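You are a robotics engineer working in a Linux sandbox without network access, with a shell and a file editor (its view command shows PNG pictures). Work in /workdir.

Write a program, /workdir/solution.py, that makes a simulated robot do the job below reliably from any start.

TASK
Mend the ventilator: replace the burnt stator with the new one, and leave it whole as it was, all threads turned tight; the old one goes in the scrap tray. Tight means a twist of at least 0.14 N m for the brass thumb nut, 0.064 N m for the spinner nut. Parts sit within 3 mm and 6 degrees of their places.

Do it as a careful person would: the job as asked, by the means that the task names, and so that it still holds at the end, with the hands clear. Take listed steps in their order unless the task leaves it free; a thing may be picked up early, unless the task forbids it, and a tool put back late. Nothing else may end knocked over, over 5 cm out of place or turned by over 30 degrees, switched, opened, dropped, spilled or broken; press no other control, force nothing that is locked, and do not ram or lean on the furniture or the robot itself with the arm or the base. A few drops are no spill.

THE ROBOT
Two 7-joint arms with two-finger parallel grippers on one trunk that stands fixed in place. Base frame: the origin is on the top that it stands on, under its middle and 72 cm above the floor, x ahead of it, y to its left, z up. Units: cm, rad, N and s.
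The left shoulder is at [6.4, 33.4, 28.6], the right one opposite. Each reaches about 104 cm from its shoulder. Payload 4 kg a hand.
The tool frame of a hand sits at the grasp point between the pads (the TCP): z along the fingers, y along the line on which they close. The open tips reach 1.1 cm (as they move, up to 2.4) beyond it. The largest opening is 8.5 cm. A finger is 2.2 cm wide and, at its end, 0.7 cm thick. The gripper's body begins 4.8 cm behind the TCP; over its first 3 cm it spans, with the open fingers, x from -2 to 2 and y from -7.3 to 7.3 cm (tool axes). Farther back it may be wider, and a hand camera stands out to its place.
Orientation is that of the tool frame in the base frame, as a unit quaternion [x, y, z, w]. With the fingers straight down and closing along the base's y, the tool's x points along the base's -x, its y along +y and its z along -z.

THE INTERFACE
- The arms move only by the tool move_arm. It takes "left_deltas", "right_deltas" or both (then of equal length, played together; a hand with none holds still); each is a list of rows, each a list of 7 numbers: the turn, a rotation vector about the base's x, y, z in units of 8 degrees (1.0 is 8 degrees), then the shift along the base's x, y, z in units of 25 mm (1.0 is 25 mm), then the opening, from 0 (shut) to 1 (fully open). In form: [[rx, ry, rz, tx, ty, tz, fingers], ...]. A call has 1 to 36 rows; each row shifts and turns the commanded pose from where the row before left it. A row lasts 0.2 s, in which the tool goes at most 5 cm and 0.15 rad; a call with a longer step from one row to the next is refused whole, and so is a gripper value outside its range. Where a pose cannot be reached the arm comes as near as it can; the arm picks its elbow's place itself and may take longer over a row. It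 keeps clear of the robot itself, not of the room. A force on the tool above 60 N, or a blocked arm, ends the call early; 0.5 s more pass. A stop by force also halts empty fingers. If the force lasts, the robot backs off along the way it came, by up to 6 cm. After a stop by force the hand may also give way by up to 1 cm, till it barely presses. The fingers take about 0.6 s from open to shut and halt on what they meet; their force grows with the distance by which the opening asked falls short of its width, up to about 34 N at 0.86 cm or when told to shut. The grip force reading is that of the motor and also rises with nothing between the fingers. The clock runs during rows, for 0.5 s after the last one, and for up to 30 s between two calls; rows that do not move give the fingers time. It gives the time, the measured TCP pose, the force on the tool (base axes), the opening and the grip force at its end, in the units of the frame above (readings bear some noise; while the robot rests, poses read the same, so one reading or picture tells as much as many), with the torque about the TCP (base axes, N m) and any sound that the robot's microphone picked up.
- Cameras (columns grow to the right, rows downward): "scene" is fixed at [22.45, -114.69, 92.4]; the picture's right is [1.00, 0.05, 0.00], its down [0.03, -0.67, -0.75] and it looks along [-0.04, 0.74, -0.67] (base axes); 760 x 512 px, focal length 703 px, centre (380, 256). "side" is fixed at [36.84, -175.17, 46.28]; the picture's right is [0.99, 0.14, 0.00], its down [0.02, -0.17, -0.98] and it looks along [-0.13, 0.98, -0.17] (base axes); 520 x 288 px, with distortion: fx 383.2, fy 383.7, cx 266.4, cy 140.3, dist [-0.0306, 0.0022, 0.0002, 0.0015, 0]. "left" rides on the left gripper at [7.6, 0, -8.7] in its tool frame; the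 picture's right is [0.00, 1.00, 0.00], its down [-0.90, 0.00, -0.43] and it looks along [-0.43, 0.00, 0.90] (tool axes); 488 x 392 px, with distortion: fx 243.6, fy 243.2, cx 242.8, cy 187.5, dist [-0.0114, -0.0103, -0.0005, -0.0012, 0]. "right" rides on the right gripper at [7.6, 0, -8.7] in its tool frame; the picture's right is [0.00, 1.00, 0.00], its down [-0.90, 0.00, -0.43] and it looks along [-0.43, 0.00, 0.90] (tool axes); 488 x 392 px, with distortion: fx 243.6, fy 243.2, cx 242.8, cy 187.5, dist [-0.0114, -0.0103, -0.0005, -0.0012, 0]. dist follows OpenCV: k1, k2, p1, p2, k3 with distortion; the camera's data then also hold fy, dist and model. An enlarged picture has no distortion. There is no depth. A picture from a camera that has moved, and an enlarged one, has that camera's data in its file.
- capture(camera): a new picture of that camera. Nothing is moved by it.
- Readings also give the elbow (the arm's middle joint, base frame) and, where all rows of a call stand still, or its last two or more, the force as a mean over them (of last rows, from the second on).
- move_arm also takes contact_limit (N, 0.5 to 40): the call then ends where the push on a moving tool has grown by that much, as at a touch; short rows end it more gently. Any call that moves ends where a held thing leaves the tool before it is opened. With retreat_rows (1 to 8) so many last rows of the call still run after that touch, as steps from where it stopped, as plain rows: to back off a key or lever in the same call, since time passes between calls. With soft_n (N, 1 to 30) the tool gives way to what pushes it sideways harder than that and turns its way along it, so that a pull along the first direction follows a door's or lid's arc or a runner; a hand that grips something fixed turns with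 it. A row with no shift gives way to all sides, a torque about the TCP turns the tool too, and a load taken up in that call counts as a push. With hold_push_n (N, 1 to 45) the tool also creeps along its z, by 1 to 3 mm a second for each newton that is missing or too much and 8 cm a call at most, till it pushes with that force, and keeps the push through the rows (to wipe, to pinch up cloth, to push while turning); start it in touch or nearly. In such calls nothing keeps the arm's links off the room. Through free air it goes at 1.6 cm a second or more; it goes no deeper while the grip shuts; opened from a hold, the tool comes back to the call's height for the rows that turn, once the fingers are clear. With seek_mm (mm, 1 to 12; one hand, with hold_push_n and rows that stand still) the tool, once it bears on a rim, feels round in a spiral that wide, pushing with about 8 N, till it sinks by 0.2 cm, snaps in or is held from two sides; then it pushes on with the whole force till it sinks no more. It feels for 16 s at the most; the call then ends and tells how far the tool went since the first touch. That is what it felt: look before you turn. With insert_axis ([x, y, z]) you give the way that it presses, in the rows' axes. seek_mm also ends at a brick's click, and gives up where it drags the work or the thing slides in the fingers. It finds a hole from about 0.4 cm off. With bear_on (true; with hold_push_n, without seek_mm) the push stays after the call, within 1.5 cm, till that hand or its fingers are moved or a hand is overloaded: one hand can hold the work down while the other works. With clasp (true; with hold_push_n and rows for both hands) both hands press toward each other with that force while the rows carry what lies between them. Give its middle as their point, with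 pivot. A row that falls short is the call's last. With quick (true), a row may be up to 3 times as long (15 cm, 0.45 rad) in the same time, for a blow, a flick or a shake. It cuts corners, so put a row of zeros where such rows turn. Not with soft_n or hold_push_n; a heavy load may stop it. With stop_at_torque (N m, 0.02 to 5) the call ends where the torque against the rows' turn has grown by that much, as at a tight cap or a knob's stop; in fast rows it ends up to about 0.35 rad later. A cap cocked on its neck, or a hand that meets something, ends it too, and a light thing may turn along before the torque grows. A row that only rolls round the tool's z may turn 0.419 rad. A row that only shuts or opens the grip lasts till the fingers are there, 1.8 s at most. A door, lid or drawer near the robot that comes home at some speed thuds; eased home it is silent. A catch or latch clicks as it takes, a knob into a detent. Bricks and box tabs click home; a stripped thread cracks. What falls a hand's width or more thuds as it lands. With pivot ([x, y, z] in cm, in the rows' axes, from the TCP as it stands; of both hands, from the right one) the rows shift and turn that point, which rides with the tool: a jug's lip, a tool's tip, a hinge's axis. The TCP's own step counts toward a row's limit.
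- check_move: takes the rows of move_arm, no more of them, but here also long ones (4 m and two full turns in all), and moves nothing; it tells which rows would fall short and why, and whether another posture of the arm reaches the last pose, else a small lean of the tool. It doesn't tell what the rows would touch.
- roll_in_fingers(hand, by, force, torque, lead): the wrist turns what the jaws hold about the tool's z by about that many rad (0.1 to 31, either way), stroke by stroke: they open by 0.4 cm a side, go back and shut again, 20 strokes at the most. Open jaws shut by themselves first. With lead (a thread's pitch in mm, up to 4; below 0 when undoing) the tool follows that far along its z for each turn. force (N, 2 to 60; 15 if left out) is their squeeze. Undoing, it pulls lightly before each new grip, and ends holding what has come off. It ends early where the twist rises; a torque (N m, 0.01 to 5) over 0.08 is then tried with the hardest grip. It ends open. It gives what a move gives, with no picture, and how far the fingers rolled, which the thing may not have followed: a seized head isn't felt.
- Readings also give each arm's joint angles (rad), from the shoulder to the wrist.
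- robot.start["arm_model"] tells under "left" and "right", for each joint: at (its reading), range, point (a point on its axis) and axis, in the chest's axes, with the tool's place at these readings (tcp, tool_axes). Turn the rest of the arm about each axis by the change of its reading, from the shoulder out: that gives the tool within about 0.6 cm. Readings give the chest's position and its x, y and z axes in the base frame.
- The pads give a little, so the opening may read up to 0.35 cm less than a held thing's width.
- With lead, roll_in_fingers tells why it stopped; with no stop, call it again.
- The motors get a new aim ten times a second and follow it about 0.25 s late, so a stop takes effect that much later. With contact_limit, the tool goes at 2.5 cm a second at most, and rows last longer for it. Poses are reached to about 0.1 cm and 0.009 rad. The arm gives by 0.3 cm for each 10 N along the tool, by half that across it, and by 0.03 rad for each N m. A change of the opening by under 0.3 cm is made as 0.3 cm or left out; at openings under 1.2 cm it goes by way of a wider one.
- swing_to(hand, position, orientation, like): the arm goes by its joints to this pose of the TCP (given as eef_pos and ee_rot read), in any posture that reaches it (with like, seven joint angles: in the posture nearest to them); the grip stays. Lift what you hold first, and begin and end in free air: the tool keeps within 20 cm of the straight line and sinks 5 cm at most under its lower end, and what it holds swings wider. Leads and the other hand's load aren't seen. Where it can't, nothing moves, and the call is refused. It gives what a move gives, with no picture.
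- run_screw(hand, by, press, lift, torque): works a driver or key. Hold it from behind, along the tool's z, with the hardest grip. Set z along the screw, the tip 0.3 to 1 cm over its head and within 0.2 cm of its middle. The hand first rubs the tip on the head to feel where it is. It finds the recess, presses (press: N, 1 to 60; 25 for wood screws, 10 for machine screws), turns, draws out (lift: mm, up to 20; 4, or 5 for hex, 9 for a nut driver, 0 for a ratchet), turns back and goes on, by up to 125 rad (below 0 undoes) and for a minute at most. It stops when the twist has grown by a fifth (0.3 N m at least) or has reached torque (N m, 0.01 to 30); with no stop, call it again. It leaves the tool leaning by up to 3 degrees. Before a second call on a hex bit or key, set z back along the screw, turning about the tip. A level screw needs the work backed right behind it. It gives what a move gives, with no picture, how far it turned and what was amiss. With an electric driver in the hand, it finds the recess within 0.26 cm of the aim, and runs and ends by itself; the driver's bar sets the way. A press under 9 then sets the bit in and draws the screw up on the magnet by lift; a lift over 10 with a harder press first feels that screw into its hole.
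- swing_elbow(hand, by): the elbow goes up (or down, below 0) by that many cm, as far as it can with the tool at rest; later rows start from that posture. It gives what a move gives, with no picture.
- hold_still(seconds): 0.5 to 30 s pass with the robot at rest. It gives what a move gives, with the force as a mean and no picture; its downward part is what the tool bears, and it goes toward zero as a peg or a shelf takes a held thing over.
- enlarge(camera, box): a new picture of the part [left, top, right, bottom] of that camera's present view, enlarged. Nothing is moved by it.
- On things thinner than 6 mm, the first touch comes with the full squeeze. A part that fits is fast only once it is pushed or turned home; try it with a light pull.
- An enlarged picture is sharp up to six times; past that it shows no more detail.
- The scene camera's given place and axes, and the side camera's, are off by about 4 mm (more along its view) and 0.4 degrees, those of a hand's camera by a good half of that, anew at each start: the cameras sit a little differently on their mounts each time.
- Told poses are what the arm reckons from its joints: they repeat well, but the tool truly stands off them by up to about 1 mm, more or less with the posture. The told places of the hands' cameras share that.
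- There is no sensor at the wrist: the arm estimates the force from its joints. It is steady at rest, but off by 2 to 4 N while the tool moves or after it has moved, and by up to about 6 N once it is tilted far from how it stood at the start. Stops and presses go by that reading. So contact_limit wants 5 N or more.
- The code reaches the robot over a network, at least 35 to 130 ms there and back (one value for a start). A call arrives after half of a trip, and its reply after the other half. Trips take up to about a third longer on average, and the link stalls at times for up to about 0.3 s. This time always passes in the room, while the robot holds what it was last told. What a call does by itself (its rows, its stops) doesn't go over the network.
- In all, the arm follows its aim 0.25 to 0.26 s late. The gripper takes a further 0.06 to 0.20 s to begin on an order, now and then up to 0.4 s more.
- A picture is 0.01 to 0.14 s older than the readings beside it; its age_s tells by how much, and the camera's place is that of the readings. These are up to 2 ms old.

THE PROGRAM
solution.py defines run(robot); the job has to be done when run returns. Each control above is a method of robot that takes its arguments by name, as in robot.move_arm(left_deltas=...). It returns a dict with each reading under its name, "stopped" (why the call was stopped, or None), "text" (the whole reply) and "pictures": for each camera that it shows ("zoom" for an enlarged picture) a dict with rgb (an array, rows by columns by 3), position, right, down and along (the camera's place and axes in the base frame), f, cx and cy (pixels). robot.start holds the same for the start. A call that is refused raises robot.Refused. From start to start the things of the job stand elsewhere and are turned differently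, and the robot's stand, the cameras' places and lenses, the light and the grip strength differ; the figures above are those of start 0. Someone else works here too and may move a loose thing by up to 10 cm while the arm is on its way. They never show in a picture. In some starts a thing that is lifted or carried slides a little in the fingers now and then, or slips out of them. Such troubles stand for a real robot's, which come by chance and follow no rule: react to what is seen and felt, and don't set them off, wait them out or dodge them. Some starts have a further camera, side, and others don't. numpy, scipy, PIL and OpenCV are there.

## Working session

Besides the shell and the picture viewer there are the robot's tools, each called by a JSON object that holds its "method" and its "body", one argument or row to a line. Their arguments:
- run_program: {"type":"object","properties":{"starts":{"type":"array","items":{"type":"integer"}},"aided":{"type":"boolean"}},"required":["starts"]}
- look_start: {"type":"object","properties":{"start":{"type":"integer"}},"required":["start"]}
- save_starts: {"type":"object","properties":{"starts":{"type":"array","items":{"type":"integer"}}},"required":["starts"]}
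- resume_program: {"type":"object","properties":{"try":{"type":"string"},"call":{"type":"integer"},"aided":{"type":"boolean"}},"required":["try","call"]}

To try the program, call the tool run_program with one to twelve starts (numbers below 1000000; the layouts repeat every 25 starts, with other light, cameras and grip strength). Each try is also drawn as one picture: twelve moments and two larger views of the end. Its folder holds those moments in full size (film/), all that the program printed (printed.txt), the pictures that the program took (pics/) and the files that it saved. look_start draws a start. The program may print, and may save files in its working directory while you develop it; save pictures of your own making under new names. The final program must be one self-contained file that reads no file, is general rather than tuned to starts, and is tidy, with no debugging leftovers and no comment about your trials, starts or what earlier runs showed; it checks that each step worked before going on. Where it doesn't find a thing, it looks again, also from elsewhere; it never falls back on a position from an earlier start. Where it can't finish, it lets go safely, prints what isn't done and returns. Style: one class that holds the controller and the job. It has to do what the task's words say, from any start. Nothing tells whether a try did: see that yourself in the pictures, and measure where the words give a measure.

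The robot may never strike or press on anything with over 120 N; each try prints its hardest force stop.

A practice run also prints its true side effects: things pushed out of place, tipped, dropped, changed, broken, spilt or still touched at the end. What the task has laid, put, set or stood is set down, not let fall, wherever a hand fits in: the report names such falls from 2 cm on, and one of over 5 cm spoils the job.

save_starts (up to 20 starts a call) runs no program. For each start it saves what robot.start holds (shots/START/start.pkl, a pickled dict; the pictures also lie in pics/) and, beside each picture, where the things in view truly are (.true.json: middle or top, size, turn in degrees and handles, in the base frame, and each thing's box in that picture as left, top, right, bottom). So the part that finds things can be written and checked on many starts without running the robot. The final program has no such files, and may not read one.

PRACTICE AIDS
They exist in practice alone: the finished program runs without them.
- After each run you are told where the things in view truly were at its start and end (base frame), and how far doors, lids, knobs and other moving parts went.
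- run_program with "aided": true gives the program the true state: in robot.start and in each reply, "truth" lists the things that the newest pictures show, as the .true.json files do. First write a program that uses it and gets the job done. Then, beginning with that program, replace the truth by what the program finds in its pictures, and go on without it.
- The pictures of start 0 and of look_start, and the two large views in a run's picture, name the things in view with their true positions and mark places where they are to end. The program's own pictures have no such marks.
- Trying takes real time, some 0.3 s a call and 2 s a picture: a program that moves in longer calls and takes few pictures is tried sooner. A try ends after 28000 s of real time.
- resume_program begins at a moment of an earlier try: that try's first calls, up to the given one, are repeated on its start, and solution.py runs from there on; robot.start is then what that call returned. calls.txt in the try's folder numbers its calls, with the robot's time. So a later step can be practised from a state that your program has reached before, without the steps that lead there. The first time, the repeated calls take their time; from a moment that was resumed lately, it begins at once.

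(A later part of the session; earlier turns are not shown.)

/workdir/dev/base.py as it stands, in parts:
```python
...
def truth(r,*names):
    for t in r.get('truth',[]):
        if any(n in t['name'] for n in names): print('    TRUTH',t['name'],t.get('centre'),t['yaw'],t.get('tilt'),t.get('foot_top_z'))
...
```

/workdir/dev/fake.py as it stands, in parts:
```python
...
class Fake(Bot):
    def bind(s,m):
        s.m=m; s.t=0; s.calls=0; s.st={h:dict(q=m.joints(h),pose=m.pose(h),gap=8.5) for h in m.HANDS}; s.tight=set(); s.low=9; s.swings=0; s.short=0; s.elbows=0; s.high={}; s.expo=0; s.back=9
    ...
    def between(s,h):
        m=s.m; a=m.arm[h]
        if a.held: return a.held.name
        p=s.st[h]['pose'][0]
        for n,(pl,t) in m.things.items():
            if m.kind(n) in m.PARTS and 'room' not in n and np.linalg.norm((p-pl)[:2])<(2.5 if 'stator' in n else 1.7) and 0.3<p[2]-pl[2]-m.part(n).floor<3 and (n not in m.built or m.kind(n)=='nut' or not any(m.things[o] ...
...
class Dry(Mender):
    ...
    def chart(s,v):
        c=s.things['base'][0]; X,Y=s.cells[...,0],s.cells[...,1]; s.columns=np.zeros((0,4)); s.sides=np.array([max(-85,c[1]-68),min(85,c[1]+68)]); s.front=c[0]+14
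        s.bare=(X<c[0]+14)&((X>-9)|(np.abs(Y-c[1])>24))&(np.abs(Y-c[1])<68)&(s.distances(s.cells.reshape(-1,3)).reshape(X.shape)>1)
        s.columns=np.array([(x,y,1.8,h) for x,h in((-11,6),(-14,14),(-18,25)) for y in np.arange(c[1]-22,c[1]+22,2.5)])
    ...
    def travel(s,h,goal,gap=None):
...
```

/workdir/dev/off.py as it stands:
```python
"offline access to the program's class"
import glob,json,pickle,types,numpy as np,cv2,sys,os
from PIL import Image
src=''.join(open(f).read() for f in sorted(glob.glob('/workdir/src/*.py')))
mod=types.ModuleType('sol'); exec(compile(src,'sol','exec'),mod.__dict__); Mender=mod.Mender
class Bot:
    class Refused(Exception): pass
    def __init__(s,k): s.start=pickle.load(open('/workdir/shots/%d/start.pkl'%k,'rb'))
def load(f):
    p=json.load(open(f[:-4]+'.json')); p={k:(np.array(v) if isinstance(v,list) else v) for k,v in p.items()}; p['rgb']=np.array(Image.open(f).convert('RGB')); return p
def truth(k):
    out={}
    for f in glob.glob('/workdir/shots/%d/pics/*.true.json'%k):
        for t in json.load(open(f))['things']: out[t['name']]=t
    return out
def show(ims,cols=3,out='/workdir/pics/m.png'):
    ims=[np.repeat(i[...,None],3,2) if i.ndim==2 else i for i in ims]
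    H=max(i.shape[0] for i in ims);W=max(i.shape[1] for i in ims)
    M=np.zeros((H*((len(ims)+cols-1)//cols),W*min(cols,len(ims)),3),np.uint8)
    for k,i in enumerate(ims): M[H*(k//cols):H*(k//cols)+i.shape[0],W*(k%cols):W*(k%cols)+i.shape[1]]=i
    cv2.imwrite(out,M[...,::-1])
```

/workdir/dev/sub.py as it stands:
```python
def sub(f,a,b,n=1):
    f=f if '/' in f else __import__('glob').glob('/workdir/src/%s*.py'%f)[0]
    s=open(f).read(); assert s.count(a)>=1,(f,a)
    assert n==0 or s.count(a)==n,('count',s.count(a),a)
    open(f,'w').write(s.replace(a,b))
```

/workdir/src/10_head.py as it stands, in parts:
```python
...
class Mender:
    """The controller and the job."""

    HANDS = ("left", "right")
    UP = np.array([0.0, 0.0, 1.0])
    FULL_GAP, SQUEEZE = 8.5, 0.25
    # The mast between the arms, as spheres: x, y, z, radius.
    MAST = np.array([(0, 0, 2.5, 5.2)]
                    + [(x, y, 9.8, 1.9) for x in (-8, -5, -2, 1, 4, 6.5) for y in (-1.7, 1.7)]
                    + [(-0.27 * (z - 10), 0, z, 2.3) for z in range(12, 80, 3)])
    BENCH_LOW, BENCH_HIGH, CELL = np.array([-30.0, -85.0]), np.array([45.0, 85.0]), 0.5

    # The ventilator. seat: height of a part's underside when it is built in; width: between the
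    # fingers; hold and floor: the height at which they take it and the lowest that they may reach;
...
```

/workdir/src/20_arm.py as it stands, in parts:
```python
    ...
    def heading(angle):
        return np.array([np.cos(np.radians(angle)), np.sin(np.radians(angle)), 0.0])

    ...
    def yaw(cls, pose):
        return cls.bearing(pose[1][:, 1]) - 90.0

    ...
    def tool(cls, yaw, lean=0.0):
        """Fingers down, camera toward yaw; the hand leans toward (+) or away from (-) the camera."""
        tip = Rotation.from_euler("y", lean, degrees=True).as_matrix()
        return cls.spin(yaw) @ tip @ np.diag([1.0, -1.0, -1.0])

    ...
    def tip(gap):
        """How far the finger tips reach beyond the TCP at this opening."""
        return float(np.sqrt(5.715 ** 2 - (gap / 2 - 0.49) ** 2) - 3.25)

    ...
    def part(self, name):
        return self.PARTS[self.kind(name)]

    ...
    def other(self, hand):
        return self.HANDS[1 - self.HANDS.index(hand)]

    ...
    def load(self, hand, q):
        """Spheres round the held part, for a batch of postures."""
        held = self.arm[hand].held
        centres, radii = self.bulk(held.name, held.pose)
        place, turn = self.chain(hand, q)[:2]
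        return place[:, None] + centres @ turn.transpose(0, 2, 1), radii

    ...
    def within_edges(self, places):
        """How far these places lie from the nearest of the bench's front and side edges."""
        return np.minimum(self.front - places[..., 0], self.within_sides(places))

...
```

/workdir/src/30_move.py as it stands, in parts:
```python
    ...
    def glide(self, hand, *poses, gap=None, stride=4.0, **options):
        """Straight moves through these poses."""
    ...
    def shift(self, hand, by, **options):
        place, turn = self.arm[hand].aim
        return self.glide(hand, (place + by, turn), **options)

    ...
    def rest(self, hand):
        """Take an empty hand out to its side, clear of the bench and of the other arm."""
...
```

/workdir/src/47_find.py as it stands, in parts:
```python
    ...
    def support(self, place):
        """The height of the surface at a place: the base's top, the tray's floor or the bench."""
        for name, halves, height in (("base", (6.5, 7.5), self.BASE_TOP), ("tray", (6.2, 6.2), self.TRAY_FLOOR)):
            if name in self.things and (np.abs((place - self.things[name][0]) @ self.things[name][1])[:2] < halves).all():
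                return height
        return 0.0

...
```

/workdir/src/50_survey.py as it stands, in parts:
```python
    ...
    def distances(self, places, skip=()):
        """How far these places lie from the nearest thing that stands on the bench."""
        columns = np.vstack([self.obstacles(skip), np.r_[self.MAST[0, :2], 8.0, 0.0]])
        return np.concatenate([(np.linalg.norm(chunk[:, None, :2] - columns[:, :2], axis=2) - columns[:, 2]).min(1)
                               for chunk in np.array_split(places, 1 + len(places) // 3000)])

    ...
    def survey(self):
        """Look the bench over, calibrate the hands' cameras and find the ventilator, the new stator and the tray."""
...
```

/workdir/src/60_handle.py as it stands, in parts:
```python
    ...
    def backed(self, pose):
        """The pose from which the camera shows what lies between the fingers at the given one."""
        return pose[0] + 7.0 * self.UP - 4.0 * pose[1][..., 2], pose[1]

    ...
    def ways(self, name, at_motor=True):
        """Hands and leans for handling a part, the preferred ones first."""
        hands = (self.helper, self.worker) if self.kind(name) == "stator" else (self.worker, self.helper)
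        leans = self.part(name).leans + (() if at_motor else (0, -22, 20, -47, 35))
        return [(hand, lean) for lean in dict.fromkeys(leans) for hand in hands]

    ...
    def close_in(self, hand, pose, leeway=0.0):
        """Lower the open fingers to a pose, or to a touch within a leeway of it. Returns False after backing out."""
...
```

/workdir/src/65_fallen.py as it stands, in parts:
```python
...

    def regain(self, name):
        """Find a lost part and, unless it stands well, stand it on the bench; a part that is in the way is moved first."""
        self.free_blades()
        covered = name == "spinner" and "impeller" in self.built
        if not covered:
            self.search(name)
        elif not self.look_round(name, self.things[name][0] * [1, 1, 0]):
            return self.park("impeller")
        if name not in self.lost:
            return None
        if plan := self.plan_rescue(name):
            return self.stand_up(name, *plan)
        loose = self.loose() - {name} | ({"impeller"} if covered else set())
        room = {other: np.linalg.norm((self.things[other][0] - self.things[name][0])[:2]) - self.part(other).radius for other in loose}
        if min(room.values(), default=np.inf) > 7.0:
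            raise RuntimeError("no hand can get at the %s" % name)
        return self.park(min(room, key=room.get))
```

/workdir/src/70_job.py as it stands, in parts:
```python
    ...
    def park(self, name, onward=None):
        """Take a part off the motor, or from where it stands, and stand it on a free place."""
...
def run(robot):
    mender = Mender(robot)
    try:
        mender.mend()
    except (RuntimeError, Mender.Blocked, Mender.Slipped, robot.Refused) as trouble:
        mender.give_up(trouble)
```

View /workdir/pics/m.png

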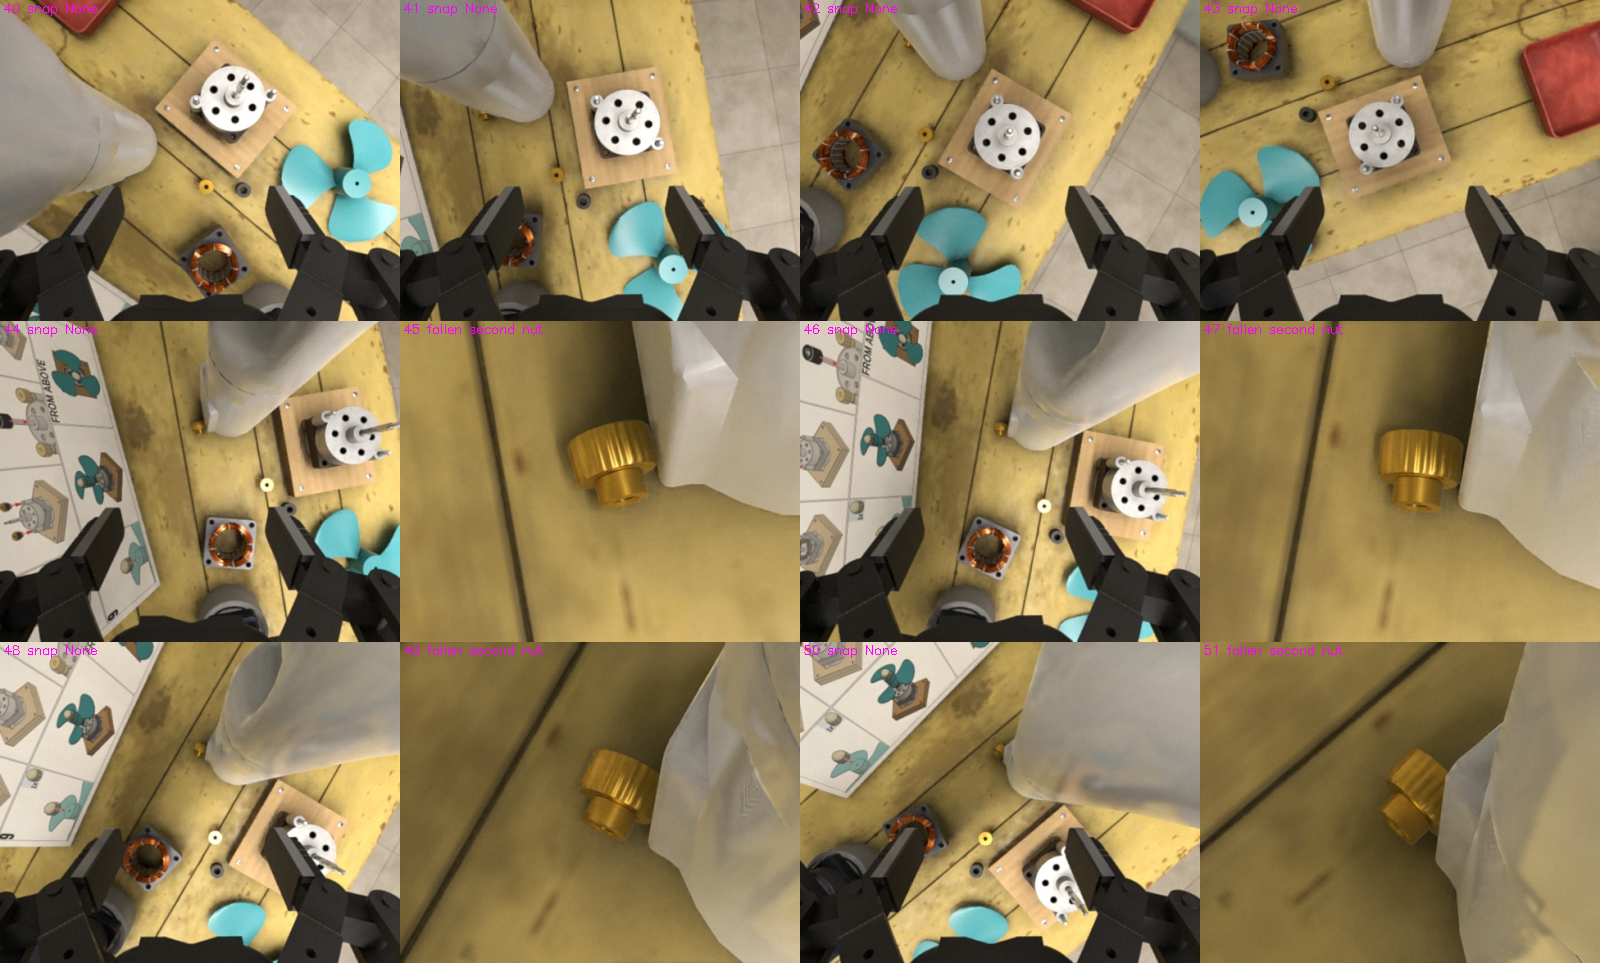

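```bash
cd /workdir/dev; python3 - <<'E'
from sub import sub
sub('60','(0, -22, 20, -47, 35))','(0, -22, 20, -35, 35))')
sub('65','''    def regain(self, name):
''','''    def plan_nudge(self, name):
        """A hand and two poses between which its finger tips push a part out into the open; None if there are none."""
        middle, radius = self.middle(name, self.things[name]), self.part(name).radius
        yaws, leans = np.array(list(product(range(0, 360, 30), range(-60, 46, 15)))).T
        turns, found = np.array([self.tool(*angles) for angles in zip(yaws, leans)]), []
        lifts = np.outer(self.support(middle) + 0.25 + 1.1 * np.abs(np.sin(np.radians(leans))), self.UP)
        places = middle * [1, 1, 0] + lifts - self.tip(self.NUDGE_GAP) * turns[:, :, 2]
        for angle, aside, hand in product(range(0, 360, 20), (0, -18, 18), self.HANDS):
            path = middle + np.outer(np.arange(8.0), self.heading(angle))
            room = self.distances(path, {name})
            if room.min() > min(room[0], radius) - 0.3 and room[-1] > room[0] + 1.0 and self.within_edges(path[-1]) > 6.0:
                starts, ends = places - (radius + 1.9) * self.heading(angle + aside), places + (6.0 - radius) * self.heading(angle)
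                ease = self.ease(hand, starts, turns, self.NUDGE_GAP, margin=-0.2)
                for others in (ends, self.backed((starts, turns))[0], self.backed((ends, turns))[0]):
                    usable = np.isfinite(ease)
                    ease[usable] += self.ease(hand, others[usable], turns[usable], self.NUDGE_GAP, {name})
                ease += min(room[-1], 6.0) - abs(aside) / 18 + 3.0 * np.minimum(turns[:, :, 2] @ self.heading(angle), 0)
                found += [(ease[i], hand, (starts[i], turns[i]), (ends[i], turns[i])) for i in np.flatnonzero(np.isfinite(ease))]
        for _, hand, start, end in sorted(found, key=lambda plan: -plan[0]):
            way = map(np.array, zip(*self.between(start, end, 1.0)))
            if np.isfinite(self.ease(hand, *way, self.NUDGE_GAP, {name}, margin=-0.2)).all():
                return hand, start, end
        return None

    def nudge(self, name, hand, start, end):
        """Push a part along with the finger tips."""
        self.rest(self.other(hand))
        self.travel(hand, self.backed(start), self.NUDGE_GAP)
        self.arm[hand].barred.append(start)
        if self.close_in(hand, start, 0.4):
            self.shift(hand, end[0] - start[0], stride=0.3, contact_limit=12)
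            self.glide(hand, self.backed(self.arm[hand].aim), stride=1.0)

    def regain(self, name):
''')
sub('65','''        if min(room.values(), default=np.inf) > 7.0:
            raise RuntimeError("no hand can get at the %s" % name)
        return self.park(min(room, key=room.get))
''','''        if min(room.values(), default=np.inf) < 7.0:
            return self.park(min(room, key=room.get))
        if plan := self.plan_nudge(name):
            return self.nudge(*plan)
        raise RuntimeError("no hand can get at the %s" % name)
''')
sub('65','def nudge(self, name, hand','def nudge(self, hand')
sub('10','FULL_GAP, SQUEEZE = 8.5, 0.25','FULL_GAP, NUDGE_GAP, SQUEEZE = 8.5, 0.5, 0.25')
E
cat > t37.py <<'E'
"plans for the part lost at the end of a run"
from fake import *
import pickle
def restore(run):
    k=int(run.split('start')[1])%25; b=Fake(k); m=Dry(b); b.bind(m); m.T=truth(k); m.takes=[]; m.survey()
    c=pickle.load(open('/workdir/runs/%s/chart.pkl'%run,'rb'))
    if 'bounds' in c: c['sides']=c.pop('bounds')+[25,-25]
    vars(m).update(c); return m
def desc(m,p):
    if not p: return None
    h,s,e=p; return h,s[0].round(1).tolist(),e[0].round(1).tolist(),'yaw',round(m.yaw(s)+180),'z',s[1][:,2].round(2).tolist()
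if __name__=='__main__':
    m=restore(sys.argv[1]); n=sys.argv[2]; m.lost=[n]; print(m.things[n][0]); t0=time.time()
    print(desc(m,m.plan_nudge(n)),time.time()-t0)
E
python3 t37.py 035_start1103 "second nut"; python3 t37.py 027_start66 collar
```

```text
  calib views left 7;  calib views right 11;[ 0.21039871 29.53777673  1.31167972]
None 1.9113256931304932
  calib views right 7;  calib views left 11;[-3.83408841 -5.03925303  0.        ]
None 3.9575161933898926
```

```bash
cd /workdir && wc -l src/*.py && cat src/65_fallen.py
```

```text
   125 src/10_head.py
   251 src/20_arm.py
   231 src/30_move.py
   118 src/40_see.py
   148 src/45_fit.py
   133 src/47_find.py
   151 src/50_survey.py
   271 src/60_handle.py
   164 src/65_fallen.py
   312 src/70_job.py
  1904 total
    # ------------------------------------------------------------------ fallen parts

    def examine(self, name, point):
        """Look closely at a point from several sides and book a lost part that lies there. Returns whether it does."""
        part, looks = self.part(name), self.looks(name)
        hand, poses = self.vantage(point, 15.0 + part.radius, 4)
        views = [self.zoom(hand, point, max(looks.field, 0.8 * part.radius) + 0.5) for _ in self.tour(hand, poses)]
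        shares = [self.share(view, name, (point - looks.level * self.UP, np.eye(3))) for view in views]
        views = [view for view, share in zip(views, shares) if share > max(0.1, 0.5 * max(shares))]
        if len(views) < 2:
            return False
        pose, agreement = self.fit_freely(views, self.kind(name), point)
        others = [self.middle(other, self.things[other]) for other in set(self.seats) & set(self.things) - set(self.lost)]
        if agreement < max(looks.sure + 0.02, 0.36) or np.linalg.norm(others - self.middle(name, pose), axis=1).min() < 1.6:
            return False
        if self.tilt(pose) < 25.0:
            square = part.period in (90, 180)
            turn = self.spin(self.yaw(pose)) if square else self.seats[name][1]
            place = self.middle(name, pose) - self.UP * part.height / 2
            upright, as_upright = self.fit(views, self.kind(name), (place, turn), (0.5, 0.5, 0.9, 6 * square))
            if as_upright > 0.92 * agreement:
                pose = upright
                if name == "impeller":
                    pose = pose[0], self.spin(self.blade_yaw(views, pose[0], self.yaw(self.things[name])))
        self.things[name] = pose
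        if self.tilt(pose) < 0.1 and self.stands_well(name):
            self.lost.remove(name)
        return True

    def stands_well(self, name):
        """Whether an upright part is home on its seat or stands free on the bench; if so, its height is put right."""
        place, seat = self.things[name][0], self.seats[name][0]
        seated = np.linalg.norm((place - seat)[:2]) < 0.6
        height = np.clip(place[2], seat[2], self.entry(name)[2]) if seated else self.support(place)
        if abs(place[2] - height) > 0.55:
            return False
        place[2] = height
        if seated:
            self.built.add(name)
            self.fast |= {name} & {"spinner", *self.STUDS}
        return seated or name == "burnt stator" and self.in_tray(name) or height == 0.0 and self.graspable(name)

    def rescues(self, name):
        """Grips for a part that lies anyhow, the best first, each with the lean that then rights it most and the tilt left."""
        pose, yaws, found = self.things[name], np.arange(0, 360, 6.0), []
        middle = self.middle(name, pose)
        floor = max(self.support(middle), middle[2] - self.depth(name, self.tilt(pose))) + 0.12
        for (level, width, sides, slant), lean in product(self.HOLDS[self.kind(name)], range(-60, 46, 15)):
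            turns, slope = self.tool(yaws, lean), abs(np.sin(np.radians(lean)))
            lines = np.array([self.heading(side) for side in sides] or [self.UP]) @ pose[1].T
            askew = np.degrees(np.arccos(np.minimum(np.abs(turns[:, :, 1] @ lines.T).max(1), 1.0)))
            axis = pose[1][:, 2] @ turns
            righting = np.degrees(np.arctan2(-axis[:, 0], -axis[:, 2])) if sides else np.zeros(len(yaws))
            final = np.clip(righting, -50.0, 45.0)
            left = np.abs(righting - final) if sides else np.full(len(yaws), 90.0)
            beyond = 0.45 - 1.1 * np.abs(np.sin(np.radians(righting))) * (slant < 90)
            tips = pose[0] + level * pose[1][:, 2] + beyond[:, None] * turns[:, :, 2]
            # A pad that would touch the floor is slid up along its edge, and then raised.
            lack = np.maximum(floor + 1.1 * slope - tips[:, 2], 0)[:, None]
            slide = np.minimum(lack / slope, 0.8) if lean else 0.0
            places = (tips + slide * np.sign(turns[:, 2:, 0]) * turns[:, :, 0] + (lack - slide * slope) * self.UP
                      - self.tip(width) * turns[:, :, 2])
            cost = left / 12 + askew / 3 + abs(lean) / 40 + np.abs(final) / 60 + 3.0 * (not sides)
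            index = np.flatnonzero((askew < 16.0) & (np.abs(righting) <= slant))
            for hand in self.HANDS:
                grips, gap = (places[index], turns[index]), self.opening(width)
                ease = np.minimum(self.ease(hand, *grips, gap, {name}, margin=-0.6), self.ease(hand, *self.backed(grips), gap))
                found += [SimpleNamespace(rating=rating - cost[i], hand=hand, pose=(places[i], turns[i]), yaw=yaws[i],
                                          width=width, lean=final[i], left=left[i])
                          for i, rating in zip(index, ease) if np.isfinite(rating)]
        return sorted(found, key=lambda grip: -grip.rating)

    def plan_rescue(self, name):
        """The best grip for a part that lies anyhow, with the part's pose in the righted hand and a landing; or None."""
        tried = set()
        for grip in self.rescues(name):
            if (grip.hand, round(grip.lean / 20)) in tried:
                continue
            tried.add((grip.hand, round(grip.lean / 20)))
            righted = self.compose((np.zeros(3), self.tool(0.0, grip.lean)), self.compose(self.invert(grip.pose), self.things[name]))

            def onward(places, yaws, toward=self.bearing(righted[1][:, 2])):
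                return np.any([self.grip_ease(name, hand, lean, places, yaws + toward + 180.0 * (lean < 0)) > -2.5
                               for hand in self.HANDS for lean in (45, -45)], axis=0)

            if landing := self.landing(name, grip.hand, grip.lean, grip.yaw, onward if grip.left > 25.0 else None):
                return grip, righted, landing
        return None

    def stand_up(self, name, grip, righted, landing):
        """Take a part from where it lies, turn it upright as far as the hand can, and set it on a free place."""
        hand, arm, lean = grip.hand, self.arm[grip.hand], np.radians(grip.lean)
        self.rest(self.other(hand))
        self.travel(hand, self.backed(grip.pose), self.opening(grip.width))
        if not (self.close_in(hand, grip.pose, 0.6) and self.pinch(hand, grip.width, 0.4)):
            arm.barred.append(grip.pose)
            return
        pose, foot = self.things.pop(name), self.middle(name, righted)
        foot[2] = min(foot[2] - self.depth(name, grip.left), -self.tip(grip.width) * np.cos(lean) - 1.1 * abs(np.sin(lean)))
        arm.held = SimpleNamespace(name=name, width=grip.width, lean=grip.lean, twist=0.0,
                                   pose=self.compose((np.zeros(3), self.tool(0.0, grip.lean).T), (foot, np.eye(3))))
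        middle, rise = self.middle(name, pose), 5.0
        if np.linalg.norm((middle - self.things["base"][0])[:2]) < 3.0 + self.part(name).radius:
            rise = max(rise, min(self.CLEAR - middle[2] + self.depth(name, self.tilt(pose)), 13.0))
        if self.shift(hand, rise * self.UP, stride=0.4, contact_limit=25):
            self.put_aside(hand, landing)
        else:
            arm.barred.append(grip.pose)
            self.glide(hand, grip.pose, stride=0.4, contact_limit=9)
            self.let_go(hand, 0.0)

    def plan_nudge(self, name):
        """A hand and two poses between which its finger tips push a part out into the open; None if there are none."""
        middle, radius = self.middle(name, self.things[name]), self.part(name).radius
        yaws, leans = np.array(list(product(range(0, 360, 30), range(-60, 46, 15)))).T
        turns, found = np.array([self.tool(*angles) for angles in zip(yaws, leans)]), []
        lifts = np.outer(self.support(middle) + 0.25 + 1.1 * np.abs(np.sin(np.radians(leans))), self.UP)
        places = middle * [1, 1, 0] + lifts - self.tip(self.NUDGE_GAP) * turns[:, :, 2]
        for angle, aside, hand in product(range(0, 360, 20), (0, -18, 18), self.HANDS):
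            path = middle + np.outer(np.arange(8.0), self.heading(angle))
            room = self.distances(path, {name})
            if room.min() > min(room[0], radius) - 0.3 and room[-1] > room[0] + 1.0 and self.within_edges(path[-1]) > 6.0:
                starts, ends = places - (radius + 1.9) * self.heading(angle + aside), places + (6.0 - radius) * self.heading(angle)
                ease = self.ease(hand, starts, turns, self.NUDGE_GAP, margin=-0.2)
                for others in (ends, self.backed((starts, turns))[0], self.backed((ends, turns))[0]):
                    usable = np.isfinite(ease)
                    ease[usable] += self.ease(hand, others[usable], turns[usable], self.NUDGE_GAP, {name})
                ease += min(room[-1], 6.0) - abs(aside) / 18 + 3.0 * np.minimum(turns[:, :, 2] @ self.heading(angle), 0)
                found += [(ease[i], hand, (starts[i], turns[i]), (ends[i], turns[i])) for i in np.flatnonzero(np.isfinite(ease))]
        for _, hand, start, end in sorted(found, key=lambda plan: -plan[0]):
            way = map(np.array, zip(*self.between(start, end, 1.0)))
            if np.isfinite(self.ease(hand, *way, self.NUDGE_GAP, {name}, margin=-0.2)).all():
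                return hand, start, end
        return None

    def nudge(self, hand, start, end):
        """Push a part along with the finger tips."""
        self.rest(self.other(hand))
        self.travel(hand, self.backed(start), self.NUDGE_GAP)
        self.arm[hand].barred.append(start)
        if self.close_in(hand, start, 0.4):
            self.shift(hand, end[0] - start[0], stride=0.3, contact_limit=12)
            self.glide(hand, self.backed(self.arm[hand].aim), stride=1.0)

    def regain(self, name):
        """Find a lost part and, unless it stands well, stand it on the bench; a part that is in the way is moved first."""
        self.free_blades()
        covered = name == "spinner" and "impeller" in self.built
        if not covered:
            self.search(name)
        elif not self.look_round(name, self.things[name][0] * [1, 1, 0]):
            return self.park("impeller")
        if name not in self.lost:
            return None
        if plan := self.plan_rescue(name):
            return self.stand_up(name, *plan)
        loose = self.loose() - {name} | ({"impeller"} if covered else set())
        room = {other: np.linalg.norm((self.things[other][0] - self.things[name][0])[:2]) - self.part(other).radius for other in loose}
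        if min(room.values(), default=np.inf) < 7.0:
            return self.park(min(room, key=room.get))
        if plan := self.plan_nudge(name):
            return self.nudge(*plan)
        raise RuntimeError("no hand can get at the %s" % name)
```

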